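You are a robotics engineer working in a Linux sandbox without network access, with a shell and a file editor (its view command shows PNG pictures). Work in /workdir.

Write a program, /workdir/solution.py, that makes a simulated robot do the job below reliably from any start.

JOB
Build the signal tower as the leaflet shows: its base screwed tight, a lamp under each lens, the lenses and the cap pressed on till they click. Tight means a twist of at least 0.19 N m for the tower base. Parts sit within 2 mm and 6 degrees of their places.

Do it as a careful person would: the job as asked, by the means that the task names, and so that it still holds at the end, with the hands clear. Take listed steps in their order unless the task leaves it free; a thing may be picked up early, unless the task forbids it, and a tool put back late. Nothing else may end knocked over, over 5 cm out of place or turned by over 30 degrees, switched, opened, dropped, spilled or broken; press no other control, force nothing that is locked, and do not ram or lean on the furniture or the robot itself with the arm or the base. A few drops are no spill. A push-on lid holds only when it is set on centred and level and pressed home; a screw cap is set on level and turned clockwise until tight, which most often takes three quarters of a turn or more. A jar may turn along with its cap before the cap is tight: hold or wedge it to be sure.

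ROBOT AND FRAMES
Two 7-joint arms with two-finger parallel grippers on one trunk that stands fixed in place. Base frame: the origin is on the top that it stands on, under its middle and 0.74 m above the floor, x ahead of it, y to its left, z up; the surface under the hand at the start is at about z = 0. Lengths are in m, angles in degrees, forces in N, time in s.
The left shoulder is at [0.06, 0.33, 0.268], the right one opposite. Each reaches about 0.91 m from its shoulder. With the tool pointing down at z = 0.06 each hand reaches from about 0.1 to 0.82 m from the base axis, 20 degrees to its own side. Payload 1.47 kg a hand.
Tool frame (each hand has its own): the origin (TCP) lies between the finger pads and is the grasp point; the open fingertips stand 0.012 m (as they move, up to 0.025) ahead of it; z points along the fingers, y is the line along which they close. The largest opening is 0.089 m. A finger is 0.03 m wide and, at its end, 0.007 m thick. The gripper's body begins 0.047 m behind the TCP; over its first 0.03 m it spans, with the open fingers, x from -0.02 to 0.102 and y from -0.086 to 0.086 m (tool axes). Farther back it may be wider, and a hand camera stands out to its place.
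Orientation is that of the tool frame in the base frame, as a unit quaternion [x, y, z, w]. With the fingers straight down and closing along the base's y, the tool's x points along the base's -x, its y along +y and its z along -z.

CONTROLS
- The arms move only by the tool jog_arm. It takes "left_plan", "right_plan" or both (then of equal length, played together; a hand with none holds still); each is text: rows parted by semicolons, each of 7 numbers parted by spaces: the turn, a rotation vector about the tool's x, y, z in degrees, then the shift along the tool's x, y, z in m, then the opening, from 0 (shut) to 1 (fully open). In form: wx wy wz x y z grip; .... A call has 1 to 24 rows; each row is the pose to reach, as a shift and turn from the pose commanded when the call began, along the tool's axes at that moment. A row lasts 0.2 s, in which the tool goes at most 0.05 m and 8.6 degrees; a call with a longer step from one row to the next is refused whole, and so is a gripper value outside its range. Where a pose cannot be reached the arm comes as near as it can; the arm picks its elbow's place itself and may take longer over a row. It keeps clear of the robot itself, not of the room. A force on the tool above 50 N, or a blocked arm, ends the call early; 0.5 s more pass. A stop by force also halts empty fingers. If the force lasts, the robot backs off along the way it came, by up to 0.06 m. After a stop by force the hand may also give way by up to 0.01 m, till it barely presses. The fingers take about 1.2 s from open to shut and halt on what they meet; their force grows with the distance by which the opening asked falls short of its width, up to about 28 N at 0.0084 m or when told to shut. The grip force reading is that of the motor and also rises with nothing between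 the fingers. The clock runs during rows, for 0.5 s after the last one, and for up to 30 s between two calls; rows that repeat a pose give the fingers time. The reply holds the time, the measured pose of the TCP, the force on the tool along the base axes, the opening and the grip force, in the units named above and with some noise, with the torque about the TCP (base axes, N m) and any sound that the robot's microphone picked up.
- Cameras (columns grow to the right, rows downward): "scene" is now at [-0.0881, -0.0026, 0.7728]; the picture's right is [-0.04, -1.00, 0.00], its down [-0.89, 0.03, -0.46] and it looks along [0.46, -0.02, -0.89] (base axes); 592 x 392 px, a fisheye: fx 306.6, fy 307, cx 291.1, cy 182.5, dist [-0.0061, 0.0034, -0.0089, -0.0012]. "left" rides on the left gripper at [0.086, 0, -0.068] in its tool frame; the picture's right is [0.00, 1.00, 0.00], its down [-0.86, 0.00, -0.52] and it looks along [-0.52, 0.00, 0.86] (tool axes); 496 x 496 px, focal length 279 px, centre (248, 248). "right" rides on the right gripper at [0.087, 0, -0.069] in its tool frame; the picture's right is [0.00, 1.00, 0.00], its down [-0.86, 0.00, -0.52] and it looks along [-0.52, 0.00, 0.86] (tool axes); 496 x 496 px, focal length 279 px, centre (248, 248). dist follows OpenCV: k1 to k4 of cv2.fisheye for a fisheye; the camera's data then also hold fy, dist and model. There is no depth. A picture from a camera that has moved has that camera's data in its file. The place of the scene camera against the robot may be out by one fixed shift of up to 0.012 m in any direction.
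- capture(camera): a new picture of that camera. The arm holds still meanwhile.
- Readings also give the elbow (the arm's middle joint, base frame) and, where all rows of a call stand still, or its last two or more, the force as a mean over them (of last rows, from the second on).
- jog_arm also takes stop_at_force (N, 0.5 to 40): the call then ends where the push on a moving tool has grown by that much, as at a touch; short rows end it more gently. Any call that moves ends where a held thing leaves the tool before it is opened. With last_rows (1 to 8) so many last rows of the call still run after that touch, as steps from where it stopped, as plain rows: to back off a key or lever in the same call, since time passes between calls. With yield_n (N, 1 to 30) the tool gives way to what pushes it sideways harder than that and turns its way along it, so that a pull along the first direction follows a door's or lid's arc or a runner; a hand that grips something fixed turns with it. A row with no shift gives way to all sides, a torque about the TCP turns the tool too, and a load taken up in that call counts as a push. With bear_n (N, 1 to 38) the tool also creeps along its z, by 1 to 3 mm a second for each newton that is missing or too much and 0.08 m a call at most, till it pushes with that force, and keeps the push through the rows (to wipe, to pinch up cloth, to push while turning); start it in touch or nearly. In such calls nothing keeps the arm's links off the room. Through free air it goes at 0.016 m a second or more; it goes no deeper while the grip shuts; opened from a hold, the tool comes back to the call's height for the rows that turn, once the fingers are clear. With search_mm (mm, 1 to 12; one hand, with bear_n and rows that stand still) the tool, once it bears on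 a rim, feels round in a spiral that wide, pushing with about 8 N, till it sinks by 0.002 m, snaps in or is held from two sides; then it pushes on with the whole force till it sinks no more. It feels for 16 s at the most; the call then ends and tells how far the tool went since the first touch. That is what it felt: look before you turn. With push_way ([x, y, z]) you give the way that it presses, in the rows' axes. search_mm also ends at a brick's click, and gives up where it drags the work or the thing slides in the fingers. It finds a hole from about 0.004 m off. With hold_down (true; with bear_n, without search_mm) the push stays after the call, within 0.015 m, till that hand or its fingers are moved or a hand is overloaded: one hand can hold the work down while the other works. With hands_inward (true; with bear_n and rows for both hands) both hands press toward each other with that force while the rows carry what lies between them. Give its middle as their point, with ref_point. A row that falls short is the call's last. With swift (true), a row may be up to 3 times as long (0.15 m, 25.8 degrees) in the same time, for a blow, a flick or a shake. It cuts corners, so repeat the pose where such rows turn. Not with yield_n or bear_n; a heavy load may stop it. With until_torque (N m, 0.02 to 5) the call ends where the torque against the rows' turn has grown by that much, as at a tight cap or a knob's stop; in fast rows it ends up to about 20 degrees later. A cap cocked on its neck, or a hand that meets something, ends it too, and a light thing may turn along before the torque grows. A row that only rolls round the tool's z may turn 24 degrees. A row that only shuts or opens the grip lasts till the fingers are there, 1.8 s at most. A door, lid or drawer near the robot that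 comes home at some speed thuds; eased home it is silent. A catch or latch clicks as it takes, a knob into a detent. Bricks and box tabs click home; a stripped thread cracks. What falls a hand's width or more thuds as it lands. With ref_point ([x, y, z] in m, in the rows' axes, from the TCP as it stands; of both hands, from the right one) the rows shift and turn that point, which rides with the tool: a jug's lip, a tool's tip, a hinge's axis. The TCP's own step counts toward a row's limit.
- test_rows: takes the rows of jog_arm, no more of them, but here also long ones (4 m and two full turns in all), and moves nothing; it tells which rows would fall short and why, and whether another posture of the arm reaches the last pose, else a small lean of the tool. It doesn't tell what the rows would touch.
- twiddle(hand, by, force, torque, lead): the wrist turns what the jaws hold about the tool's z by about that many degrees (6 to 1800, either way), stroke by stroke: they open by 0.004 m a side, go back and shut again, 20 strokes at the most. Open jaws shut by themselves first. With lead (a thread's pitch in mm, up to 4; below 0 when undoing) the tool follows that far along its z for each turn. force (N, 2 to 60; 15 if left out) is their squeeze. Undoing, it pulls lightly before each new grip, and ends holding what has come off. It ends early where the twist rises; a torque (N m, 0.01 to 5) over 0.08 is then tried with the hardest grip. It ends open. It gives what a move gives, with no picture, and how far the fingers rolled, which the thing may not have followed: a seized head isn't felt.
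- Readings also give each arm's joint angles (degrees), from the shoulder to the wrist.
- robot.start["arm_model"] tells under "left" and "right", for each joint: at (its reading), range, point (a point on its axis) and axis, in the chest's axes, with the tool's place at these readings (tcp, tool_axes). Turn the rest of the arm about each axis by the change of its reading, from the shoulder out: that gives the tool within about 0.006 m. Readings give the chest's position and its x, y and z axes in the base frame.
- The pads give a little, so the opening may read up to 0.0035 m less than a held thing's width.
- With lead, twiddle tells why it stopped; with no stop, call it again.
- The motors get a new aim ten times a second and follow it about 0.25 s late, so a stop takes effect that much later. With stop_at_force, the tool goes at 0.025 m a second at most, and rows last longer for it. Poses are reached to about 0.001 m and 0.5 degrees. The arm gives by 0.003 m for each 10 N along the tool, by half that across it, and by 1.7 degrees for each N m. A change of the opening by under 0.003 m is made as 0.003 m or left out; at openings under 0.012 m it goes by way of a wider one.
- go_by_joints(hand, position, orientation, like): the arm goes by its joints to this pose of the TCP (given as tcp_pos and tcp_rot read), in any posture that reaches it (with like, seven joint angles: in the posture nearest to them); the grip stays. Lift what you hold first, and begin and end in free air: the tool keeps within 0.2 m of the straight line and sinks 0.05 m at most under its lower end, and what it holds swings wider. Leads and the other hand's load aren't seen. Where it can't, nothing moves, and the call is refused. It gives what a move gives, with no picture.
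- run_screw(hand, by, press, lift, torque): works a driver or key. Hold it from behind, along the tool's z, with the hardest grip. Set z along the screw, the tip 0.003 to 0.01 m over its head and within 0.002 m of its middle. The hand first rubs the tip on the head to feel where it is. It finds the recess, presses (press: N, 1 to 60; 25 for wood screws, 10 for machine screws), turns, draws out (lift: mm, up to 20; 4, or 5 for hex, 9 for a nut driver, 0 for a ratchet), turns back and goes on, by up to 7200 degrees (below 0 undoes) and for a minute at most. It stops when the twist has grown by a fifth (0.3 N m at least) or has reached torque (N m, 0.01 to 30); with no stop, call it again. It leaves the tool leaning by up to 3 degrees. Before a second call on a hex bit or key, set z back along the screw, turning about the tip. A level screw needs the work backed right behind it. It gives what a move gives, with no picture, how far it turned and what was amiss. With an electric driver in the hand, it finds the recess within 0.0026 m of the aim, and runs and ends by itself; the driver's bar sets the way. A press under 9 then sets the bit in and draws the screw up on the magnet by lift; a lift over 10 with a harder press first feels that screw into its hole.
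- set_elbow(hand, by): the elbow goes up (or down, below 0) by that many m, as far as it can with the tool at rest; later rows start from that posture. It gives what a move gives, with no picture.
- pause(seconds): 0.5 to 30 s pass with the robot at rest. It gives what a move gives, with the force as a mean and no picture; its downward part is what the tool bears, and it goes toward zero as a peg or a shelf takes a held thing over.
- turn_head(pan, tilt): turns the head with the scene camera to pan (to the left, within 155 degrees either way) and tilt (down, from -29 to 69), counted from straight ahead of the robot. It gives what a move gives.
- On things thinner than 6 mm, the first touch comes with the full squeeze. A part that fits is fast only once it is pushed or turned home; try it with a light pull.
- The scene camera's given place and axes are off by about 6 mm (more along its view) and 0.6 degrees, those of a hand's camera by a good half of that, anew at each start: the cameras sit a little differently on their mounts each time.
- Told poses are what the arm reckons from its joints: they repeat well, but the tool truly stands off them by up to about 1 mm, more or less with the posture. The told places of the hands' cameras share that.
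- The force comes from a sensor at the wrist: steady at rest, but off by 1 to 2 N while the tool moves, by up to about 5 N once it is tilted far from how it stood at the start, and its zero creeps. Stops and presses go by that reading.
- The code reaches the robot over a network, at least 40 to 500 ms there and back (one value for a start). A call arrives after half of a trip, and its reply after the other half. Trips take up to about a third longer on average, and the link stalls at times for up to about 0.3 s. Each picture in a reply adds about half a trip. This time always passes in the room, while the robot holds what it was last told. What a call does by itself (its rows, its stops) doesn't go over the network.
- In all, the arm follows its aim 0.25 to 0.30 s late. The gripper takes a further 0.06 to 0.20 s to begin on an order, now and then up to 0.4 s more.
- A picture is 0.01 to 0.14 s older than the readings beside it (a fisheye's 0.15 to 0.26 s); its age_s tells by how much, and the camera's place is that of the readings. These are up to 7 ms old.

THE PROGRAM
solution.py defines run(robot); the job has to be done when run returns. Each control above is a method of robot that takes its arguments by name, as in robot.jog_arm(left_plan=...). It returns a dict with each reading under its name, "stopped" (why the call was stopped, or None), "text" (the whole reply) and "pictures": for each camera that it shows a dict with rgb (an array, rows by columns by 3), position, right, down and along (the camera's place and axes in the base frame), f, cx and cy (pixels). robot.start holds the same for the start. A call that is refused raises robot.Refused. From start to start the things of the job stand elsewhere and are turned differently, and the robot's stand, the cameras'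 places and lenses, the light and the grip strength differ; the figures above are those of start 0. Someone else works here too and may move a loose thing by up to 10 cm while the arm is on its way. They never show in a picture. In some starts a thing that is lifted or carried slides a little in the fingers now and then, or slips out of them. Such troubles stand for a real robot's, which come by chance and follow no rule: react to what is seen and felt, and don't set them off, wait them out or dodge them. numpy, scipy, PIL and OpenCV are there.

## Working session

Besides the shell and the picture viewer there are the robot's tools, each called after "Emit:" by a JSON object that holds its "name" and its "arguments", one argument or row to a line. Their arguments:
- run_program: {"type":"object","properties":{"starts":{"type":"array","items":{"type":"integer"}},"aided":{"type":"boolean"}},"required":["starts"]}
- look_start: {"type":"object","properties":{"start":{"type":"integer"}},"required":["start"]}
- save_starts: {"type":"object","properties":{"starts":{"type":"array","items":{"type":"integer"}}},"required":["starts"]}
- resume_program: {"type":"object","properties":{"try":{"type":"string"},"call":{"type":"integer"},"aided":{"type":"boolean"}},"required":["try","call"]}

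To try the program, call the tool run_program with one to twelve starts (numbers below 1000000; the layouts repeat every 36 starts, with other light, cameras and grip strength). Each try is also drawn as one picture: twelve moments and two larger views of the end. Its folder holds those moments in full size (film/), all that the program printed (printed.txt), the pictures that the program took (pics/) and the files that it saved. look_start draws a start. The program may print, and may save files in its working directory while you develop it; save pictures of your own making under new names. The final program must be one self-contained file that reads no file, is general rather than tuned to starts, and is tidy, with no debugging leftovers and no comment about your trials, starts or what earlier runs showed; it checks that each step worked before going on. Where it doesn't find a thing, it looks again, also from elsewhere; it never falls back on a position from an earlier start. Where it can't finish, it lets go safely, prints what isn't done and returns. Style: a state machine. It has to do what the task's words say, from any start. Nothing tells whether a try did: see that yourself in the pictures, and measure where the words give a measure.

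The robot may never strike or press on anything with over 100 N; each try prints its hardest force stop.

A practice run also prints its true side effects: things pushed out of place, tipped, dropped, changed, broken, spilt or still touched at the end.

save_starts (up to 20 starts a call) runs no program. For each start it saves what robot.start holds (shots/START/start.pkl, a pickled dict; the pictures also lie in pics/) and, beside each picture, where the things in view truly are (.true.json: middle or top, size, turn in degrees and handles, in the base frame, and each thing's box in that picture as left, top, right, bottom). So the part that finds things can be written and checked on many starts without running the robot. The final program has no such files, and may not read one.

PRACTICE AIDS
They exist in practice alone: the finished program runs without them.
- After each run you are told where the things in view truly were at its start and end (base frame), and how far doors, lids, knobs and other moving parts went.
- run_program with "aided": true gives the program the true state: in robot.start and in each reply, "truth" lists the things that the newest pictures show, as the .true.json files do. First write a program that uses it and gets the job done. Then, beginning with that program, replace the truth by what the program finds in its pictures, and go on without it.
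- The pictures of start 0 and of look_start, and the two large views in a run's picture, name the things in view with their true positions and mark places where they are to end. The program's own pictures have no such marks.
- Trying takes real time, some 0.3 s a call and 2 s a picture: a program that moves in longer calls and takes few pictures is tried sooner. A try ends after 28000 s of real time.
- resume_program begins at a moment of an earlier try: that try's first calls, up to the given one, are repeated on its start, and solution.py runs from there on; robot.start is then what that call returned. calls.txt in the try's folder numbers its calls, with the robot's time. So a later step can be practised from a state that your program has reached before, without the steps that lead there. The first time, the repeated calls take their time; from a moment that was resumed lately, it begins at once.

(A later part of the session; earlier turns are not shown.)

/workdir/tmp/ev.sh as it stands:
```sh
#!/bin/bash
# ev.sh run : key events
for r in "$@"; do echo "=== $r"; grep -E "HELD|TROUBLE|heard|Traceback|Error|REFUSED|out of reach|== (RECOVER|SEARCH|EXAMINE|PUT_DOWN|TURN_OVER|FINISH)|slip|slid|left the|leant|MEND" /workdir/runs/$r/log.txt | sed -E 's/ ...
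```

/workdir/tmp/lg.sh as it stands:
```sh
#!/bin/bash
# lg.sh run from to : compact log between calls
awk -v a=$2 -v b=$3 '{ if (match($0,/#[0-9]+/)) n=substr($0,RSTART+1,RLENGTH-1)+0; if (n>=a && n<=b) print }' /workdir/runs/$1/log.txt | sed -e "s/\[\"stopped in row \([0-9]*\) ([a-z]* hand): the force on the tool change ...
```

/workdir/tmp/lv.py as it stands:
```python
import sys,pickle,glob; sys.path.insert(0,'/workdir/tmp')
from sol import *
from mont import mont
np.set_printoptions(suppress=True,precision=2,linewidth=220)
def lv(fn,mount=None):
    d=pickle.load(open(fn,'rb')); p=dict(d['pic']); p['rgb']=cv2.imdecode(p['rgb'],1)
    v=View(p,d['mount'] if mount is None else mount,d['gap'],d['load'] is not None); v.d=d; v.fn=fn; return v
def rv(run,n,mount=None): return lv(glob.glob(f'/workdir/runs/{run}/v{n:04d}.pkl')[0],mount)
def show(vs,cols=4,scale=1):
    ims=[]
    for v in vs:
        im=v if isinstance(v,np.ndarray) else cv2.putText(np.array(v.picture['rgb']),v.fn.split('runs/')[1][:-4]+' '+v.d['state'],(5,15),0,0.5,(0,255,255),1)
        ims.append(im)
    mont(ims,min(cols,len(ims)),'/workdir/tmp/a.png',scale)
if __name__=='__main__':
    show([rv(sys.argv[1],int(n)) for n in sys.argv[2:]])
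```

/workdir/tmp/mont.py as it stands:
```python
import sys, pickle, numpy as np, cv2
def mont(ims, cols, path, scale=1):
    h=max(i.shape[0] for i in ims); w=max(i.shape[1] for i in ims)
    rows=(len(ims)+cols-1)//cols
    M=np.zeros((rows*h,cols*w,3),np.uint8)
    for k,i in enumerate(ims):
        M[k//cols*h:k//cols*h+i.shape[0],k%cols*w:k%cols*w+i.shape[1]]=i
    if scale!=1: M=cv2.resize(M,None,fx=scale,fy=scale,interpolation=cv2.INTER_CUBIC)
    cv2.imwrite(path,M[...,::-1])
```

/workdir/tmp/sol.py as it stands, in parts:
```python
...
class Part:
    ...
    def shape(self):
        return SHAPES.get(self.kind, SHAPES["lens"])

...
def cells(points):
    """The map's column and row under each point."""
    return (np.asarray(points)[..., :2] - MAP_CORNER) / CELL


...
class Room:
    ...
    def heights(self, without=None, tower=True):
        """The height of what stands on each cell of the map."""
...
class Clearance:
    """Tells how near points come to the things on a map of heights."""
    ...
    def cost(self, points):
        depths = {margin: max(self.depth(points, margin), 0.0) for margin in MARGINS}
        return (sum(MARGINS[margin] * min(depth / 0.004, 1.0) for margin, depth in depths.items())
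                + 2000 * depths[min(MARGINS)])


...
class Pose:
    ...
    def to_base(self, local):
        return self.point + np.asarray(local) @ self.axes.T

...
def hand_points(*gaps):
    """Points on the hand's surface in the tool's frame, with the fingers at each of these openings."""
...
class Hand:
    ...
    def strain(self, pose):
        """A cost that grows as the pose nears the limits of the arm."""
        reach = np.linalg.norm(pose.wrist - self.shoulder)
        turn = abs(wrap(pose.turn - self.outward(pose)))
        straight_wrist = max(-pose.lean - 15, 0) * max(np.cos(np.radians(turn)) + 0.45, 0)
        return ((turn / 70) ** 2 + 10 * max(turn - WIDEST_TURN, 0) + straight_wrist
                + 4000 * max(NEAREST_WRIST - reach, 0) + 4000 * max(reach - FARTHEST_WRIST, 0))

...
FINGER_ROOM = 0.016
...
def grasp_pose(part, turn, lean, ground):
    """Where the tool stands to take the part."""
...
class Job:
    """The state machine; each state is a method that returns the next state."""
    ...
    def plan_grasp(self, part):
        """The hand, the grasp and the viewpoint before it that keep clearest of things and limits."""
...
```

Emit:
{"name": "run_program", "arguments": {
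  "starts": [36,39,41,42,43,45,46,47,48,50,51,52],
  "aided": true
}}

```text
start 36: the program ran to its end; ended at 789 s after 388 calls; force stops 0; side effects: none; picture: runs/035_start36/film.png
truly, at the start (base frame, m): weighted tower foot middle [0.337, -0.044, 0.017], turned -162.0 degrees; plug-in lamp middle [0.237, 0.108, 0.02], turned -90.0 degrees; plug-in lamp middle [0.279, 0.094, 0.02], turned -110.0 degrees; plug-in lamp middle [0.421, 0.224, 0.02], turned 151.0 degrees; plug-in lamp middle [0.293, 0.216, 0.02], turned 57.0 degrees; tower base middle [0.233, 0.191, 0.024], turned -155.0 degrees; green lens middle [0.414, -0.286, 0.022], turned 57.0 degrees; blue lens middle [0.25, -0.229, 0.026], turned 90.0 degrees; orange lens middle [0.321, -0.251, 0.026], turned 10.0 degrees; red lens middle [0.25, -0.311, 0.026], turned 90.0 degrees; tower cap middle [0.344, 0.105, 0.016], turned -103.0 degrees; signal tower leaflet middle [0.564, -0.045, 0.133], turned -90.0 degrees; box of terminals middle [0.748, -0.219, 0.215], turned -90.0 degrees; lens tray middle [0.291, -0.27, 0.006], turned -90.0 degrees; box of crimp lugs middle [0.738, -0.065, 0.2], turned -91.0 degrees; lamp tray middle [0.321, 0.15, 0.007], turned -90.0 degrees
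truly, at the end (base frame, m): weighted tower foot middle [0.336, -0.043, 0.017], turned -162.0 degrees; tower base middle [0.336, -0.043, 0.04], turned 163.0 degrees; green lens middle [0.336, -0.043, 0.076], turned 117.0 degrees; blue lens middle [0.336, -0.043, 0.114], turned 161.0 degrees; orange lens middle [0.336, -0.043, 0.152], turned 19.0 degrees; red lens middle [0.336, -0.043, 0.191], turned 99.0 degrees; tower cap middle [0.336, -0.043, 0.217], turned -102.0 degrees; orange work t-shirt middle [0.273, 0.469, 0.04], its own corners (two of the hem, then the upper outer ends) [[0.151, 0.472, 0.002], [0.282, 0.481, 0.002], [0.175, 0.356, 0.009], [0.187, 0.533, 0.001]], the middle of its top edge [0.388, 0.443, 0.005], 14% lying open; lens tray middle [0.291, -0.27, 0.006], turned -90.0 degrees; lamp tray middle [0.321, 0.151, 0.007], turned -90.0 degrees
The tower is built.
calls 388 time 788.7

start 39: the program ran to its end; ended at 885 s after 421 calls; force stops 0; side effects: none; picture: runs/035_start39/film.png
truly, at the start (base frame, m): weighted tower foot middle [0.25, -0.013, 0.017], turned -98.0 degrees; plug-in lamp middle [0.383, 0.198, 0.02], turned -52.0 degrees; plug-in lamp middle [0.385, 0.243, 0.02], turned -101.0 degrees; plug-in lamp middle [0.26, 0.18, 0.02], turned 47.0 degrees; plug-in lamp middle [0.377, 0.297, 0.016], turned 133.0 degrees; tower base middle [0.266, 0.236, 0.024], turned 90.0 degrees; green lens middle [0.43, -0.251, 0.022], turned 86.0 degrees; blue lens middle [0.25, -0.179, 0.026], turned 90.0 degrees; orange lens middle [0.343, -0.265, 0.026], turned 163.0 degrees; red lens middle [0.25, -0.261, 0.026], turned 90.0 degrees; tower cap middle [0.306, 0.311, 0.01], turned 174.0 degrees; lamp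 tray middle [0.321, 0.2, 0.007], turned -90.0 degrees; signal tower leaflet middle [0.569, -0.073, 0.133], turned -90.0 degrees; lens tray middle [0.291, -0.22, 0.006], turned -90.0 degrees; box of terminals middle [0.748, 0.265, 0.165], turned -89.0 degrees; box of wood screws middle [0.733, 0.126, 0.17], turned -91.0 degrees
truly, at the end (base frame, m): weighted tower foot middle [0.25, -0.013, 0.017], turned -98.0 degrees; tower base middle [0.25, -0.013, 0.04], turned 105.0 degrees; green lens middle [0.25, -0.013, 0.076], turned 25.0 degrees; blue lens middle [0.25, -0.013, 0.114], turned 93.0 degrees; orange lens middle [0.25, -0.013, 0.152], turned -167.0 degrees; red lens middle [0.25, -0.013, 0.191], turned 100.0 degrees; tower cap middle [0.25, -0.013, 0.217], turned 172.0 degrees; orange work t-shirt middle [0.273, 0.519, 0.04], its own corners (two of the hem, then the upper outer ends) [[0.151, 0.522, 0.002], [0.282, 0.531, 0.002], [0.175, 0.406, 0.009], [0.187, 0.583, 0.001]], the middle of its top edge [0.388, 0.493, 0.005], 14% lying open; lens tray middle [0.291, -0.22, 0.006], turned -90.0 degrees; lamp tray middle [0.321, 0.2, 0.007], turned -90.0 degrees
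The tower is built.
calls 421 time 884.9

start 41: the program ran to its end; ended at 795 s after 398 calls; force stops 0; side effects: none; picture: runs/035_start41/film.png
truly, at the start (base frame, m): weighted tower foot middle [0.343, -0.016, 0.017], turned 141.0 degrees; plug-in lamp middle [0.209, 0.161, 0.02], turned 123.0 degrees; plug-in lamp middle [0.364, 0.227, 0.02], turned -35.0 degrees; plug-in lamp middle [0.426, 0.261, 0.02], turned 178.0 degrees; plug-in lamp middle [0.405, 0.158, 0.02], turned -90.0 degrees; tower base middle [0.238, 0.249, 0.024], turned -65.0 degrees; green lens middle [0.332, -0.261, 0.026], turned 90.0 degrees; blue lens middle [0.243, -0.196, 0.026], turned 0.0 degrees; orange lens middle [0.483, -0.274, 0.022], turned 103.0 degrees; red lens middle [0.235, -0.267, 0.026], turned -26.0 degrees; tower cap middle [0.405, 0.311, 0.01], turned 96.0 degrees; signal tower leaflet middle [0.57, 0.011, 0.133], turned -90.0 degrees; lens tray middle [0.291, -0.22, 0.006], turned -90.0 degrees; box of terminals middle [0.748, -0.169, 0.215], turned -90.0 degrees; box of terminals middle [0.748, -0.167, 0.165], turned -91.0 degrees; box of crimp lugs middle [0.738, -0.015, 0.2], turned -91.0 degrees
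truly, at the end (base frame, m): weighted tower foot middle [0.343, -0.016, 0.017], turned 141.0 degrees; tower base middle [0.343, -0.016, 0.04], turned -59.0 degrees; green lens middle [0.343, -0.016, 0.076], turned 100.0 degrees; blue lens middle [0.343, -0.016, 0.114], turned -21.0 degrees; orange lens middle [0.343, -0.016, 0.152], turned 133.0 degrees; red lens middle [0.343, -0.016, 0.191], turned -17.0 degrees; tower cap middle [0.343, -0.016, 0.217], turned -5.0 degrees; orange work t-shirt middle [0.273, 0.519, 0.04], its own corners (two of the hem, then the upper outer ends) [[0.151, 0.522, 0.002], [0.282, 0.531, 0.002], [0.175, 0.406, 0.009], [0.187, 0.583, 0.001]], the middle of its top edge [0.388, 0.493, 0.005], 14% lying open; lens tray middle [0.291, -0.22, 0.006], turned -90.0 degrees; lamp tray middle [0.321, 0.2, 0.007], turned -90.0 degrees
The tower is built.
calls 398 time 794.5

start 42: the program ran to its end; ended at 753 s after 412 calls; force stops 0; side effects: none; picture: runs/035_start42/film.png
truly, at the start (base frame, m): weighted tower foot middle [0.215, 0.008, 0.017], turned 79.0 degrees; plug-in lamp middle [0.232, 0.204, 0.02], turned 89.0 degrees; plug-in lamp middle [0.319, 0.17, 0.02], turned 115.0 degrees; plug-in lamp middle [0.36, 0.31, 0.016], turned -82.0 degrees; plug-in lamp middle [0.343, 0.232, 0.02], turned -123.0 degrees; tower base middle [0.268, 0.257, 0.024], turned -109.0 degrees; green lens middle [0.415, -0.221, 0.022], turned -160.0 degrees; blue lens middle [0.25, -0.179, 0.026], turned 90.0 degrees; orange lens middle [0.332, -0.179, 0.026], turned 90.0 degrees; red lens middle [0.291, -0.254, 0.026], turned -29.0 degrees; tower cap middle [0.399, 0.251, 0.014], turned 91.0 degrees; lamp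 tray middle [0.321, 0.2, 0.007], turned -90.0 degrees; box of terminals middle [0.748, 0.265, 0.165], turned -89.0 degrees; box of crimp lugs middle [0.738, 0.417, 0.16], turned -91.0 degrees; signal tower leaflet middle [0.564, 0.002, 0.133], turned -91.0 degrees; orange work t-shirt middle [0.273, 0.519, 0.04], its own corners (two of the hem, then the upper outer ends) [[0.151, 0.522, 0.002], [0.282, 0.531, 0.002], [0.175, 0.406, 0.009], [0.187, 0.583, 0.001]], the middle of its top edge [0.388, 0.493, 0.005], 14% lying open
truly, at the end (base frame, m): weighted tower foot middle [0.214, 0.008, 0.017], turned 79.0 degrees; tower base middle [0.214, 0.008, 0.04], turned -171.0 degrees; green lens middle [0.214, 0.008, 0.076], turned -160.0 degrees; blue lens middle [0.214, 0.008, 0.114], turned 171.0 degrees; orange lens middle [0.214, 0.008, 0.152], turned 110.0 degrees; red lens middle [0.214, 0.008, 0.191], turned -29.0 degrees; tower cap middle [0.214, 0.008, 0.217], turned 109.0 degrees; orange work t-shirt middle [0.273, 0.519, 0.04], its own corners (two of the hem, then the upper outer ends) [[0.151, 0.522, 0.002], [0.282, 0.531, 0.002], [0.175, 0.406, 0.009], [0.187, 0.583, 0.001]], the middle of its top edge [0.388, 0.493, 0.005], 14% lying open; lens tray middle [0.291, -0.22, 0.006], turned -90.0 degrees; lamp tray middle [0.321, 0.2, 0.007], turned -90.0 degrees
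The tower is built.
calls 412 time 752.9

start 43: the program ran to its end; ended at 808 s after 407 calls; force stops 0; side effects: none; picture: runs/035_start43/film.png
truly, at the start (base frame, m): weighted tower foot middle [0.216, 0.0, 0.017], turned 166.0 degrees; plug-in lamp middle [0.254, 0.188, 0.02], turned -93.0 degrees; plug-in lamp middle [0.308, 0.177, 0.02], turned -37.0 degrees; plug-in lamp middle [0.407, 0.292, 0.016], turned 98.0 degrees; plug-in lamp middle [0.415, 0.233, 0.02], turned -111.0 degrees; tower base middle [0.143, 0.232, 0.02], turned -92.0 degrees; green lens middle [0.431, -0.286, 0.022], turned -83.0 degrees; blue lens middle [0.25, -0.179, 0.026], turned 90.0 degrees; orange lens middle [0.332, -0.179, 0.026], turned 90.0 degrees; red lens middle [0.25, -0.261, 0.026], turned 90.0 degrees; tower cap middle [0.403, 0.162, 0.016], turned -4.0 degrees; signal tower leaflet middle [0.561, -0.01, 0.133], turned -90.0 degrees; lens tray middle [0.291, -0.22, 0.006], turned -90.0 degrees; lamp tray middle [0.321, 0.2, 0.007], turned -90.0 degrees; box of wood screws middle [0.733, 0.126, 0.17], turned -91.0 degrees; box of terminals middle [0.748, -0.169, 0.215], turned -90.0 degrees
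truly, at the end (base frame, m): weighted tower foot middle [0.215, 0.0, 0.017], turned 166.0 degrees; tower base middle [0.215, 0.0, 0.04], turned -98.0 degrees; green lens middle [0.215, 0.0, 0.076], turned -134.0 degrees; blue lens middle [0.215, 0.0, 0.114], turned 100.0 degrees; orange lens middle [0.215, 0.0, 0.152], turned 110.0 degrees; red lens middle [0.215, 0.0, 0.191], turned 117.0 degrees; tower cap middle [0.215, 0.0, 0.217], turned -55.0 degrees; orange work t-shirt middle [0.273, 0.519, 0.04], its own corners (two of the hem, then the upper outer ends) [[0.151, 0.522, 0.002], [0.282, 0.531, 0.002], [0.175, 0.406, 0.009], [0.187, 0.583, 0.001]], the middle of its top edge [0.388, 0.493, 0.005], 14% lying open; lens tray middle [0.291, -0.22, 0.006], turned -90.0 degrees; lamp tray middle [0.321, 0.2, 0.007], turned -90.0 degrees
The tower is built.
calls 407 time 807.8

start 45: the program ran to its end; ended at 793 s after 418 calls; force stops 0; side effects: none; picture: runs/035_start45/film.png
truly, at the start (base frame, m): weighted tower foot middle [0.326, -0.009, 0.017], turned 72.0 degrees; plug-in lamp middle [0.316, 0.314, 0.016], turned 110.0 degrees; plug-in lamp middle [0.231, 0.187, 0.02], turned 35.0 degrees; plug-in lamp middle [0.368, 0.175, 0.02], turned 8.0 degrees; plug-in lamp middle [0.286, 0.21, 0.02], turned 80.0 degrees; tower base middle [0.142, 0.226, 0.02], turned -112.0 degrees; green lens middle [0.326, -0.235, 0.026], turned 3.0 degrees; blue lens middle [0.25, -0.179, 0.026], turned 90.0 degrees; orange lens middle [0.408, -0.186, 0.022], turned -37.0 degrees; red lens middle [0.25, -0.261, 0.026], turned 90.0 degrees; tower cap middle [0.378, 0.234, 0.014], turned 144.0 degrees; lamp tray middle [0.321, 0.2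, 0.007], turned -90.0 degrees; signal tower leaflet middle [0.561, -0.01, 0.133], turned -90.0 degrees; box of wood screws middle [0.733, 0.126, 0.17], turned -91.0 degrees; box of terminals middle [0.748, 0.265, 0.165], turned -89.0 degrees; lens tray middle [0.291, -0.22, 0.006], turned -90.0 degrees
truly, at the end (base frame, m): weighted tower foot middle [0.326, -0.009, 0.017], turned 72.0 degrees; tower base middle [0.326, -0.009, 0.04], turned -105.0 degrees; green lens middle [0.326, -0.009, 0.076], turned 22.0 degrees; blue lens middle [0.326, -0.009, 0.114], turned 84.0 degrees; orange lens middle [0.326, -0.009, 0.152], turned -38.0 degrees; red lens middle [0.326, -0.009, 0.191], turned 90.0 degrees; tower cap middle [0.326, -0.009, 0.217], turned 148.0 degrees; orange work t-shirt middle [0.273, 0.519, 0.04], its own corners (two of the hem, then the upper outer ends) [[0.151, 0.522, 0.002], [0.282, 0.531, 0.002], [0.175, 0.406, 0.009], [0.187, 0.583, 0.001]], the middle of its top edge [0.388, 0.493, 0.005], 14% lying open; lens tray middle [0.291, -0.22, 0.006], turned -90.0 degrees; lamp tray middle [0.321, 0.2, 0.007], turned -90.0 degrees
The tower is built.
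calls 418 time 792.5

start 46: the program ran to its end; ended at 778 s after 417 calls; force stops 0; side effects: none; picture: runs/035_start46/film.png
truly, at the start (base frame, m): weighted tower foot middle [0.183, 0.043, 0.017], turned 15.0 degrees; plug-in lamp middle [0.187, 0.208, 0.02], turned -90.0 degrees; plug-in lamp middle [0.243, 0.208, 0.02], turned -90.0 degrees; plug-in lamp middle [0.281, 0.214, 0.02], turned 41.0 degrees; plug-in lamp middle [0.323, 0.238, 0.02], turned -178.0 degrees; tower base middle [0.177, 0.286, 0.024], turned -123.0 degrees; green lens middle [0.19, -0.221, 0.026], turned 163.0 degrees; blue lens middle [0.2, -0.129, 0.026], turned 90.0 degrees; orange lens middle [0.366, -0.167, 0.022], turned 66.0 degrees; red lens middle [0.29, -0.125, 0.026], turned 167.0 degrees; tower cap middle [0.259, 0.304, 0.014], turned 155.0 degrees; box of crimp lugs middle [0.688, 0.467, 0.16], turned -91.0 degrees; box of wood screws middle [0.683, 0.594, 0.23], turned -91.0 degrees; box of terminals middle [0.698, 0.315, 0.165], turned -89.0 degrees; box of wood screws middle [0.683, 0.595, 0.17], turned -90.0 degrees; signal tower leaflet middle [0.511, 0.04, 0.133], turned -90.0 degrees
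truly, at the end (base frame, m): weighted tower foot middle [0.183, 0.043, 0.017], turned 15.0 degrees; tower base middle [0.183, 0.043, 0.04], turned -153.0 degrees; green lens middle [0.183, 0.043, 0.076], turned 163.0 degrees; blue lens middle [0.183, 0.043, 0.114], turned 160.0 degrees; orange lens middle [0.183, 0.043, 0.152], turned -178.0 degrees; red lens middle [0.183, 0.043, 0.191], turned -151.0 degrees; tower cap middle [0.183, 0.043, 0.217], turned 156.0 degrees; orange work t-shirt middle [0.223, 0.569, 0.04], its own corners (two of the hem, then the upper outer ends) [[0.101, 0.572, 0.002], [0.232, 0.581, 0.002], [0.125, 0.456, 0.009], [0.138, 0.633, 0.001]], the middle of its top edge [0.338, 0.543, 0.005], 14% lying open; lamp tray middle [0.27, 0.252, 0.007], turned -91.0 degrees; box of wall plugs middle [0.693, -0.433, 0.26], turned -90.0 degrees; lens tray middle [0.241, -0.17, 0.006], turned -90.0 degrees; box of wall plugs middle [0.693, -0.436, 0.18], turned -91.0 degrees; box of crimp lugs middle [0.688, 0.467, 0.16], turned -91.0 degrees; box of terminals middle [0.698, 0.315, 0.165], turned -89.0 degrees; box of wood screws middle [0.683, 0.594, 0.23], turned -91.0 degrees
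The tower is built.
calls 417 time 777.9

start 47: the program ran to its end; ended at 881 s after 449 calls; force stops 20, the hardest at 69 N; side effects: st lamp tray is still touched; st cap is still touched; picture: runs/035_start47/film.png
truly, at the start (base frame, m): weighted tower foot middle [0.219, 0.004, 0.017], turned -13.0 degrees; plug-in lamp middle [0.342, 0.219, 0.02], turned 75.0 degrees; plug-in lamp middle [0.328, 0.182, 0.02], turned 103.0 degrees; plug-in lamp middle [0.421, 0.226, 0.02], turned -41.0 degrees; tower base middle [0.248, 0.218, 0.024], turned -12.0 degrees; green lens middle [0.333, -0.283, 0.026], turned 91.0 degrees; blue lens middle [0.235, -0.216, 0.026], turned -22.0 degrees; orange lens middle [0.332, -0.201, 0.026], turned 91.0 degrees; red lens middle [0.414, -0.218, 0.022], turned 152.0 degrees; tower cap middle [0.35, 0.31, 0.01], turned -44.0 degrees; lamp tray middle [0.321, 0.2, 0.007], turned -90.0 degrees; signal tower leaflet middle [0.565, -0.022, 0.133], turned -91.0 degrees; box of terminals middle [0.748, -0.169, 0.215], turned -90.0 degrees; orange work t-shirt middle [0.273, 0.519, 0.04], its own corners (two of the hem, then the upper outer ends) [[0.151, 0.522, 0.002], [0.282, 0.531, 0.002], [0.175, 0.406, 0.009], [0.187, 0.583, 0.001]], the middle of its top edge [0.388, 0.493, 0.005], 14% lying open; lens tray middle [0.291, -0.242, 0.006], turned -89.0 degrees; box of terminals middle [0.748, 0.265, 0.165], turned -89.0 degrees
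truly, at the end (base frame, m): 
he force on the tool passed its limit at 56 N (the readings are from after the stop); the com
#403 PUT_DOWN 9: the left arm was stopped: stopped in row 2 (left hand): the force on the tool passed its limit at 56 N (the readings are from after the stop); the com
#407 PUT_DOWN 9: the left arm was stopped: stopped in row 2 (left hand): the force on the tool passed its limit at 57 N (the readings are from after the stop); the com
#412 PUT_DOWN 9: the left arm was stopped: stopped in row 2 (left hand): the force on the tool passed its limit at 57 N (the readings are from after the stop); the com
#415 PUT_DOWN 9: the left arm was stopped: stopped in row 5 (left hand): the force on the tool passed its limit at 50 N (the readings are from after the stop); the com
#419 PUT_DOWN 9: the left arm was stopped: stopped in row 2 (left hand): the force on the tool passed its limit at 69 N (the readings are from after the stop); the com
#422 PUT_DOWN 9: the left arm was stopped: stopped in row 5 (left hand): the force on the tool passed its limit at 50 N (the readings are from after the stop); the com
#426 PUT_DOWN 9: the left arm was stopped: stopped in row 2 (left hand): the force on the tool passed its limit at 58 N (the readings are from after the stop); the com
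#430 PUT_DOWN 9: the left arm was stopped: stopped in row 2 (left hand): the force on the tool passed its limit at 64 N (the readings are from after the stop); the com
#433 PUT_DOWN 9: the left arm was stopped: stopped in row 5 (left hand): the force on the tool passed its limit at 50 N (the readings are from after the stop); the com
#437 PUT_DOWN 9: the left arm was stopped: stopped in row 2 (left hand): the force on the tool passed its limit at 58 N (the readings are from after the stop); the com
#441 PUT_DOWN 9: the left arm was stopped: stopped in row 2 (left hand): the force on the tool passed its limit at 58 N (the readings are from after the stop); the com
#445 PUT_DOWN 9: the left arm was stopped: stopped in row 2 (left hand): the force on the tool passed its limit at 59 N (the readings are from after the stop); the com
#449 FINISH 9: the left arm was stopped: stopped in row 3 (left hand): the force on the tool passed its limit at 54 N (the readings are from after the stop); the com
Not done: cap (the left arm was stopped: stopped in row 3 (left hand): the force on the tool passed its limit at 54 N (the readings are from after the stop); the commanded pose is now the measured one).
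calls 449 time 880.5

start 48: the program ran to its end; ended at 798 s after 422 calls; force stops 0; side effects: none; picture: runs/035_start48/film.png
truly, at the start (base frame, m): weighted tower foot middle [0.341, -0.108, 0.017], turned 57.0 degrees; plug-in lamp middle [0.248, 0.084, 0.02], turned -96.0 degrees; plug-in lamp middle [0.313, 0.058, 0.02], turned -179.0 degrees; plug-in lamp middle [0.317, 0.156, 0.02], turned -165.0 degrees; plug-in lamp middle [0.429, 0.076, 0.02], turned -96.0 degrees; tower base middle [0.232, 0.151, 0.024], turned 172.0 degrees; green lens middle [0.317, -0.31, 0.026], turned -84.0 degrees; blue lens middle [0.242, -0.284, 0.026], turned -22.0 degrees; orange lens middle [0.405, -0.309, 0.022], turned 44.0 degrees; red lens middle [0.25, -0.361, 0.026], turned 90.0 degrees; tower cap middle [0.392, 0.214, 0.01], turned 109.0 degrees; lamp tray middle [0.321, 0.1, 0.007], turned -90.0 degrees; lens tray middle [0.291, -0.32, 0.006], turned -90.0 degrees; signal tower leaflet middle [0.561, -0.11, 0.133], turned -90.0 degrees; box of wood screws middle [0.733, 0.026, 0.17], turned -91.0 degrees; box of terminals middle [0.748, -0.269, 0.215], turned -90.0 degrees
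truly, at the end (base frame, m): weighted tower foot middle [0.34, -0.107, 0.017], turned 57.0 degrees; tower base middle [0.34, -0.107, 0.04], turned -124.0 degrees; green lens middle [0.34, -0.107, 0.076], turned -62.0 degrees; blue lens middle [0.34, -0.107, 0.114], turned -43.0 degrees; orange lens middle [0.34, -0.107, 0.152], turned 115.0 degrees; red lens middle [0.34, -0.107, 0.191], turned 111.0 degrees; tower cap middle [0.34, -0.107, 0.217], turned 118.0 degrees; orange work t-shirt middle [0.273, 0.419, 0.04], its own corners (two of the hem, then the upper outer ends) [[0.151, 0.422, 0.002], [0.282, 0.431, 0.002], [0.175, 0.306, 0.009], [0.187, 0.483, 0.001]], the middle of its top edge [0.388, 0.393, 0.005], 14% lying open; lens tray middle [0.291, -0.32, 0.006], turned -90.0 degrees; box of wood screws middle [0.733, 0.444, 0.23], turned -91.0 degrees
The tower is built.
calls 422 time 798.3

start 50: the program ran to its end; ended at 815 s after 415 calls; force stops 0; side effects: none; picture: runs/035_start50/film.png
truly, at the start (base frame, m): weighted tower foot middle [0.291, 0.01, 0.017], turned 105.0 degrees; plug-in lamp middle [0.397, 0.309, 0.016], turned -47.0 degrees; plug-in lamp middle [0.425, 0.223, 0.02], turned 143.0 degrees; plug-in lamp middle [0.294, 0.219, 0.02], turned 64.0 degrees; plug-in lamp middle [0.319, 0.157, 0.02], turned -64.0 degrees; tower base middle [0.155, 0.227, 0.02], turned -3.0 degrees; green lens middle [0.332, -0.261, 0.026], turned 90.0 degrees; blue lens middle [0.25, -0.179, 0.026], turned 90.0 degrees; orange lens middle [0.332, -0.179, 0.026], turned 90.0 degrees; red lens middle [0.412, -0.208, 0.022], turned -147.0 degrees; tower cap middle [0.366, 0.236, 0.014], turned 90.0 degrees; signal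 tower leaflet middle [0.569, -0.026, 0.133], turned -91.0 degrees; lamp tray middle [0.321, 0.2, 0.007], turned -90.0 degrees; lens tray middle [0.291, -0.22, 0.006], turned -90.0 degrees; box of terminals middle [0.748, -0.169, 0.215], turned -90.0 degrees; box of crimp lugs middle [0.738, -0.015, 0.2], turned -91.0 degrees
truly, at the end (base frame, m): weighted tower foot middle [0.291, 0.011, 0.017], turned 105.0 degrees; tower base middle [0.291, 0.011, 0.04], turned -6.0 degrees; green lens middle [0.291, 0.011, 0.076], turned 90.0 degrees; blue lens middle [0.291, 0.011, 0.114], turned 141.0 degrees; orange lens middle [0.291, 0.011, 0.152], turned 81.0 degrees; red lens middle [0.291, 0.011, 0.191], turned -147.0 degrees; tower cap middle [0.291, 0.011, 0.217], turned 114.0 degrees; orange work t-shirt middle [0.273, 0.519, 0.04], its own corners (two of the hem, then the upper outer ends) [[0.151, 0.522, 0.002], [0.282, 0.531, 0.002], [0.175, 0.406, 0.009], [0.187, 0.583, 0.001]], the middle of its top edge [0.388, 0.493, 0.005], 14% lying open; lens tray middle [0.291, -0.22, 0.006], turned -90.0 degrees; lamp tray middle [0.321, 0.2, 0.007], turned -90.0 degrees
#47 CARRY 0: the left arm was stopped: stopped in row 5 (left hand): the held thing left the tool; the commanded pose is now the measured one
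The tower is built.
calls 415 time 814.8

start 51: the program ran to its end; ended at 860 s after 386 calls; force stops 0; side effects: none; picture: runs/035_start51/film.png
truly, at the start (base frame, m): weighted tower foot middle [0.318, -0.015, 0.017], turned 64.0 degrees; plug-in lamp middle [0.418, 0.205, 0.02], turned -163.0 degrees; plug-in lamp middle [0.335, 0.172, 0.02], turned -94.0 degrees; plug-in lamp middle [0.297, 0.313, 0.016], turned 84.0 degrees; plug-in lamp middle [0.405, 0.158, 0.02], turned -90.0 degrees; tower base middle [0.23, 0.228, 0.024], turned -73.0 degrees; green lens middle [0.33, -0.25, 0.026], turned 89.0 degrees; blue lens middle [0.235, -0.266, 0.026], turned 90.0 degrees; orange lens middle [0.405, -0.181, 0.022], turned -91.0 degrees; red lens middle [0.419, -0.252, 0.022], turned -158.0 degrees; tower cap middle [0.326, 0.24, 0.014], turned -20.0 degrees; signal tower leaflet middle [0.562, -0.047, 0.133], turned -90.0 degrees; lens tray middle [0.291, -0.22, 0.006], turned -90.0 degrees; box of terminals middle [0.748, -0.169, 0.215], turned -90.0 degrees; lamp tray middle [0.321, 0.2, 0.007], turned -90.0 degrees; box of crimp lugs middle [0.738, -0.015, 0.2], turned -91.0 degrees
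truly, at the end (base frame, m): weighted tower foot middle [0.318, -0.015, 0.017], turned 64.0 degrees; tower base middle [0.318, -0.015, 0.04], turned -65.0 degrees; green lens middle [0.318, -0.015, 0.076], turned 99.0 degrees; blue lens middle [0.318, -0.015, 0.114], turned 100.0 degrees; orange lens middle [0.318, -0.015, 0.152], turned -111.0 degrees; red lens middle [0.318, -0.015, 0.191], turned -159.0 degrees; tower cap middle [0.318, -0.015, 0.217], turned -10.0 degrees; orange work t-shirt middle [0.273, 0.519, 0.04], its own corners (two of the hem, then the upper outer ends) [[0.151, 0.522, 0.002], [0.282, 0.531, 0.002], [0.175, 0.406, 0.009], [0.187, 0.583, 0.001]], the middle of its top edge [0.388, 0.493, 0.005], 14% lying open; lens tray middle [0.291, -0.22, 0.006], turned -90.0 degrees; lamp tray middle [0.32, 0.2, 0.007], turned -90.0 degrees
The tower is built.
calls 386 time 859.9

start 52: the program ran to its end; ended at 777 s after 408 calls; force stops 0; side effects: none; picture: runs/035_start52/film.png
truly, at the start (base frame, m): weighted tower foot middle [0.212, 0.007, 0.017], turned 4.0 degrees; plug-in lamp middle [0.258, 0.16, 0.02], turned 173.0 degrees; plug-in lamp middle [0.425, 0.201, 0.02], turned -80.0 degrees; plug-in lamp middle [0.428, 0.168, 0.02], turned 11.0 degrees; plug-in lamp middle [0.412, 0.238, 0.02], turned 32.0 degrees; tower base middle [0.224, 0.251, 0.024], turned -105.0 degrees; green lens middle [0.42, -0.277, 0.022], turned 129.0 degrees; blue lens middle [0.25, -0.179, 0.026], turned 90.0 degrees; orange lens middle [0.332, -0.179, 0.026], turned 90.0 degrees; red lens middle [0.25, -0.261, 0.026], turned 90.0 degrees; tower cap middle [0.308, 0.23, 0.014], turned 63.0 degrees; lens tray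 middle [0.291, -0.22, 0.006], turned -90.0 degrees; lamp tray middle [0.321, 0.2, 0.007], turned -90.0 degrees; signal tower leaflet middle [0.566, 0.005, 0.133], turned -89.0 degrees; box of terminals middle [0.748, -0.169, 0.215], turned -90.0 degrees; box of wood screws middle [0.733, 0.126, 0.17], turned -91.0 degrees
truly, at the end (base frame, m): weighted tower foot middle [0.211, 0.008, 0.017], turned 4.0 degrees; tower base middle [0.211, 0.008, 0.04], turned -120.0 degrees; green lens middle [0.211, 0.008, 0.076], turned -171.0 degrees; blue lens middle [0.211, 0.008, 0.114], turned 89.0 degrees; orange lens middle [0.211, 0.008, 0.152], turned 111.0 degrees; red lens middle [0.211, 0.008, 0.191], turned 110.0 degrees; tower cap middle [0.211, 0.008, 0.217], turned 63.0 degrees; orange work t-shirt middle [0.273, 0.519, 0.04], its own corners (two of the hem, then the upper outer ends) [[0.151, 0.522, 0.002], [0.282, 0.531, 0.002], [0.175, 0.406, 0.009], [0.187, 0.583, 0.001]], the middle of its top edge [0.388, 0.493, 0.005], 14% lying open; lens tray middle [0.291, -0.22, 0.006], turned -90.0 degrees; lamp tray middle [0.321, 0.2, 0.007], turned -90.0 degrees
The tower is built.
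calls 408 time 777.2
```

```bash
cd /workdir; tmp/ev.sh 035_start{36,39,41,42,43,45,46,48,50,51,52} | grep -v "HELD\|snap\|FINISH" | cut -c1-150; n=$(grep "== APPROACH cap" runs/035_start47/log.txt | head -1 | sed 's/.*#//'); tmp/lg.sh 035_start47 $n $((n+22)) 260
```

```text
=== 035_start36
=== 035_start39
== TURN_OVER lamp #309
=== 035_start41
=== 035_start42
=== 035_start43
== SEARCH green #118
=== 035_start45
== SEARCH lamp #296
=== 035_start46
=== 035_start48
=== 035_start50
 #47 t100 jog l r13 p[198.3 156. 99.8] y-13 l18 F[-0.2 0.1 0. ] Tz-0.01 g28.8 [62, -26, -19, 162, 1, 58, 32] ['stopped in row 5 (left hand):
!! TROUBLE the left arm was stopped: stopped in row 5 (left hand): the held thing left the tool; the commanded pose is now the measured one
== RECOVER base #47
=== 035_start51
=== 035_start52
 #357 look right foot[219, 4, 17]y-13 lamp[219, 4, 180] red[219, 4, 191]
 found ('red', array([219.2, 4.5, 190.2])) axis [218.8 5. 0. ] -> CHOOSE
== CHOOSE cap #357
== APPROACH cap #357
 #358 t723 jog r r16 p[ 299.1 -400.1 339.7] y-0 l-0 F[-0.4 0. -0.2] Tz0.01 g75.6 [72, -77, -35, 130, -40, 117, 42] 
 #359 t726 jog l r13 p[300.8 307.9 102.2] y-0 l18 F[-0.2 1.3 0.6] Tz0.04 g66.4 [73, -46, -68, 153, -38, 74, 39] 
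 #360 look left
 #361 t729 jog l r7 p[356.5 310.6 55.9] y-0 l18 F[-0.2 1.5 0.6] Tz0.07 g66.4 [93, -38, -91, 145, -41, 64, 36] 
 #362 look left
 part cap [351.7 310.7 9.8] [0. 0. 1.] -> GRIP
== GRIP cap #362
 #363 t732 jog l r3 p[356.5 310.5 56. ] y-0 l18 F[-0.1 1.5 0.6] Tz0.07 g66.4 
 #364 t734 jog l r9 {5} p[356.5 310.3 29.7] y-0 l18 F[0. 1.4 0.5] Tz0.06 g66.4 [98, -38, -98, 145, -44, 59, 37] 
 #365 t740 jog l r1 p[356.6 310.3 30. ] y-0 l18 F[-0.1 -1. 5.1] Tz-0.04 g52.4 
 #366 t741 jog l r3 p[355.6 310.7 48.5] y-0 l18 F[ 0. 1.2 -2.6] Tz0.05 g52.8 
== CARRY cap #366
 #367 t746 jog l r18 p[178.9 31.1 296.8] y-30 l17 F[ 9.8 3.1 -1. ] Tz0.03 g52.8 [116, -27, -44, 123, -6, 90, 48] ['heard: pop']
 #368 t747 jog l r3 p[178.4 31. 295.7] y-29 l17 F[17.9 4.2 0.5] Tz0.15 g52.8 
 #369 t749 jog l r3 p[173.7 30.2 293.1] y-30 l18 F[16.4 4. 0.6] Tz0.12 g52.0 
 #370 look left foot[219, 4, 17]y-13 green[207, -17, 79]T44 HELD true-believed [ 2.2 -2.5 1.3] tilt 5
 #371 t752 jog l r9 p[184.8 50.6 302.4] y-61 l-8 F[0.6 0.6 0.2] Tz-0.02 g49.2 [113, -51, -32, 140, -28, 80, 33] ['heard: thud']
 #372 t753 jog l r3 p[192.9 51.7 305.8] y-60 l-8 F[0.4 0.5 0.1] Tz-0.03 g49.2 
 #373 look left foot[219, 4, 17]y-13 HELD true-believed [3.9 0.3 4. ] tilt 28
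 #374 t756 jog l r8 p[194.4 48.8 294.6] y-60 l18 F[-0.3 1. 0.3] Tz0.00 g49.2 [122, -28, -48, 121, -14, 96, 22] 
 #375 look left foot[219, 4, 17]y-13 HELD true-believed [3.6 0.1 3.5] tilt 11
 #376 t758 jog l r5 p[195. 49.1 294.2] y-60 l18 F[-0.3 1. 0.6] Tz0.00 g49.2 
 #377 look left foot[219, 4, 17]y-13 HELD true-believed [ 4.2 -0.1 3.9] tilt 11
!! TROUBLE the tower's top doesn't look as it should
== RECOVER cap #377
 #378 t760 jog l r3 p[194.9 49. 294.2] y-60 l18 F[-0.4 0.9 0.4] Tz0.00 g49.2 
 #379 t761 jog l r4 p[194.6 49. 329.6] y-60 l18 F[-0.3 0.8 0. ] Tz-0.01 g49.2 
== PUT_DOWN cap #379
```

View /workdir/runs/035_start47/film.png

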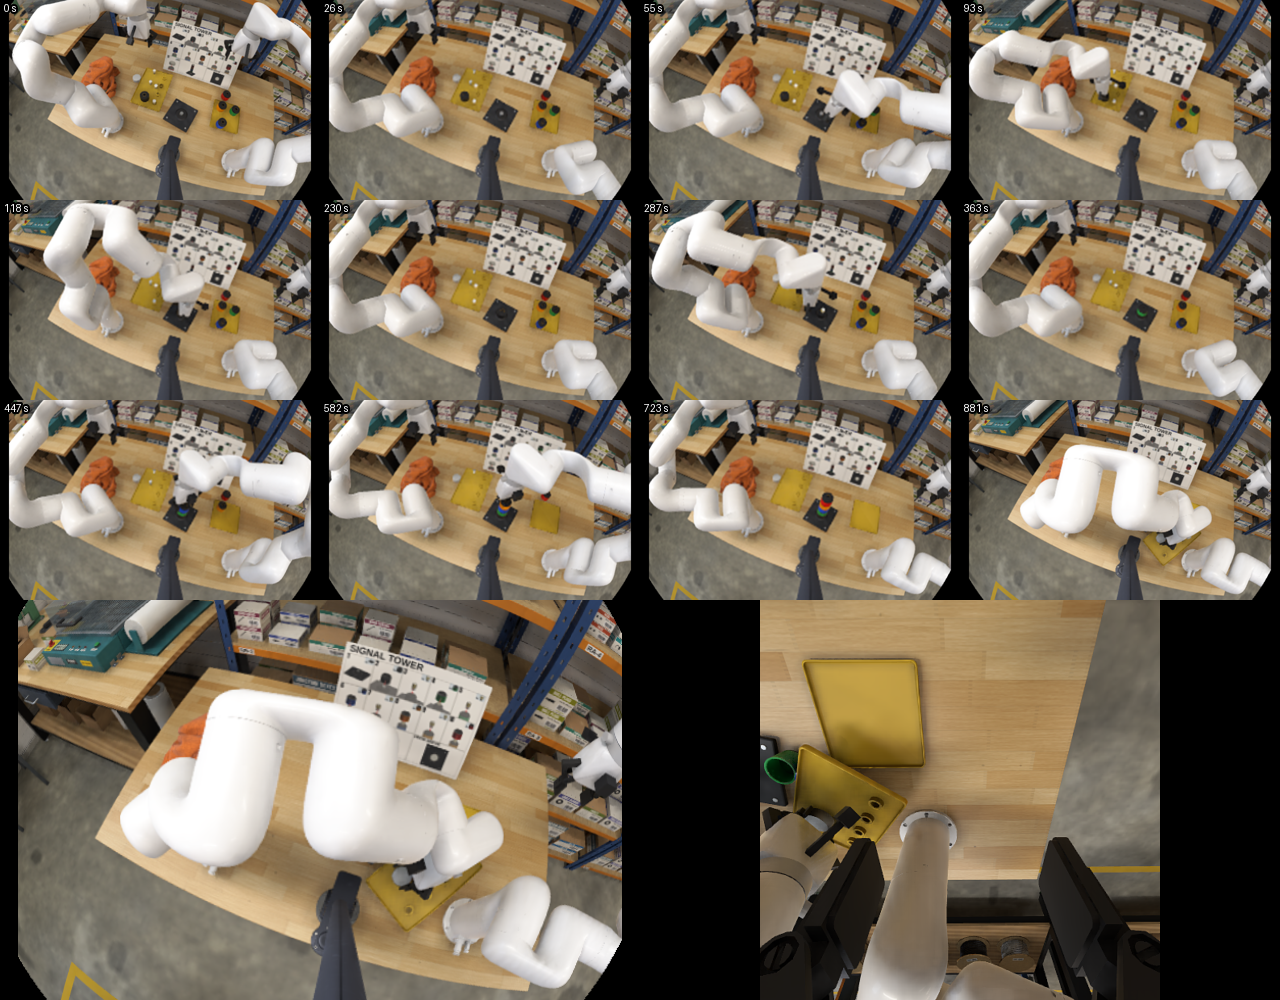

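```bash
cd /workdir/tmp && export OMP_NUM_THREADS=1 && cat > snap.py <<'E'
import pickle,zlib,glob,numpy as np,sol
from sol import *
def dec(x):
    if isinstance(x, dict) and "__c" in x: return getattr(sol,x["__c"])(**{k: dec(v) for k, v in x.items() if k != "__c"})
    if isinstance(x, list): return [dec(v) for v in x]
    return x
class R:
    class Refused(Exception): pass
def load(run,n):
    f=sorted(glob.glob(f'/workdir/runs/{run}/s{n:04d}_*.bin'))[0]
    d=pickle.loads(zlib.decompress(open(f,'rb').read())); r=R(); r.start=d['readings']; job=Job(r)
    vars(job).update({k: dec(v) for k, v in d["job"].items()}); vars(job.room).update({k: dec(v) for k, v in d["room"].items()})
    for h, e in zip(job.hands, d["hands"]): vars(h).update({k: dec(v) for k, v in e.items()})
    job.hand=job.hands[d['hand']]
    if d["part_index"] is not None: job.part = job.room.parts[d["part_index"]]
    return job
def mapimg(job,pts=None,box=(0.1,0.55,-0.05,0.55),k=3):
    h=job.room.heights(); im=np.uint8(np.clip(np.sqrt(h/0.12),0,1)*255); im=cv2.cvtColor(im,cv2.COLOR_GRAY2BGR)
    if pts is not None:
        for c in np.round(cells(pts)).astype(int): im[c[1],c[0]]=(0,0,255)
    a=cells([box[0],box[2]]).astype(int); b=cells([box[1],box[3]]).astype(int)
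    im=im[a[1]:b[1],a[0]:b[0]].transpose(1,0,2)[::-1,::-1]
    return cv2.resize(im,None,fx=k,fy=k,interpolation=cv2.INTER_NEAREST)
E
cat > t10.py <<'E'
from snap import *
from lv import rv
job=load('035_start47',357); part=job.part; print(part.centre)
h,g,s=job.plan_grasp(part); print(g)
width=.05; points = hand_points(width, width + FINGER_ROOM)
around, everything = Clearance(job.room.heights(without=part)), Clearance(job.room.heights())
for turn in range(-180,180,30):
    print(turn,[ (round(h.strain(q)),round(around.cost(q.to_base(points)))) for q in [grasp_pose(part,turn,l,0) for l in (0,18)]])
P=g.to_base(points); m=mapimg(job,P[P[:,2]<.02],k=2)
v=pickle.load(open('/workdir/runs/035_start47/v0360.pkl','rb')); im=cv2.imdecode(v['pic']['rgb'],1)[...,::-1]
print([(t['name'],t['centre'],t.get('size')) for t in v['truth'] if 'tray' in t['name'] or 'cap' in t['name']])
m=cv2.resize(m,(int(m.shape[1]*496/m.shape[0]),496)); cv2.imwrite('a.png',np.hstack([m,im]))
E
python3 t10.py; cd ..; grep -h -A4 "== GRIP" runs/03[45]_*/log.txt | awk '/== GRIP/{k=$3} / r1 /{match($0,/ g[0-9.]+/); print k, substr($0,RSTART+2,RLENGTH-2)}' | sed -E 's/green|blue|red|orange/lens/' | sort | uniq -c | tr '\n' ';' | sed 's/  */ /g'
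```

```text
[0.35 0.31 0.01]
Pose(point=array([0.36, 0.31, 0.03]), turn=0, lean=18, roll=0.0)
-180 [(465, 140), (450, 148)]
-150 [(163, 140), (48, 139)]
-120 [(3, 140), (2, 148)]
-90 [(2, 140), (1, 148)]
-60 [(1, 140), (0, 148)]
-30 [(0, 140), (0, 139)]
0 [(0, 140), (0, 62)]
30 [(0, 140), (0, 148)]
60 [(1, 140), (1, 144)]
90 [(2, 140), (1, 113)]
120 [(3, 140), (2, 144)]
150 [(246, 140), (154, 148)]
[('tower cap', [0.35, 0.31, 0.01], [0.05, 0.05, 0.02]), ('lamp tray', [0.321, 0.2, 0.007], [0.17, 0.25, 0.013]), ('lens tray', [0.291, -0.242, 0.006], [0.17, 0.17, 0.011])]
 1 base 48.8; 1 base 49.2; 1 base 49.3; 3 base 49.5; 3 base 49.6; 3 base 49.7; 2 base 49.9; 5 base 50.0; 1 cap 48.9; 1 cap 49.1; 1 cap 49.2; 1 cap 49.3; 1 cap 49.5; 5 cap 49.6; 3 cap 49.7; 3 cap 49.9; 1 cap 50.0; 1 cap 52.4; 1 lamp 17.0; 2 lamp 17.1; 3 lamp 17.2; 4 lamp 17.3; 9 lamp 17.5; 9 lamp 17.6; 16 lamp 17.7; 2 lamp 17.8; 3 lamp 17.9; 25 lamp 18.0; 9 lamp 18.1; 2 lens 48.6; 1 lens 48.7; 2 lens 48.8; 6 lens 49.1; 9 lens 49.2; 8 lens 49.3; 18 lens 49.6; 6 lens 49.7; 8 lens 49.9; 11 lens 50.0; 1 lens 50.1;
```

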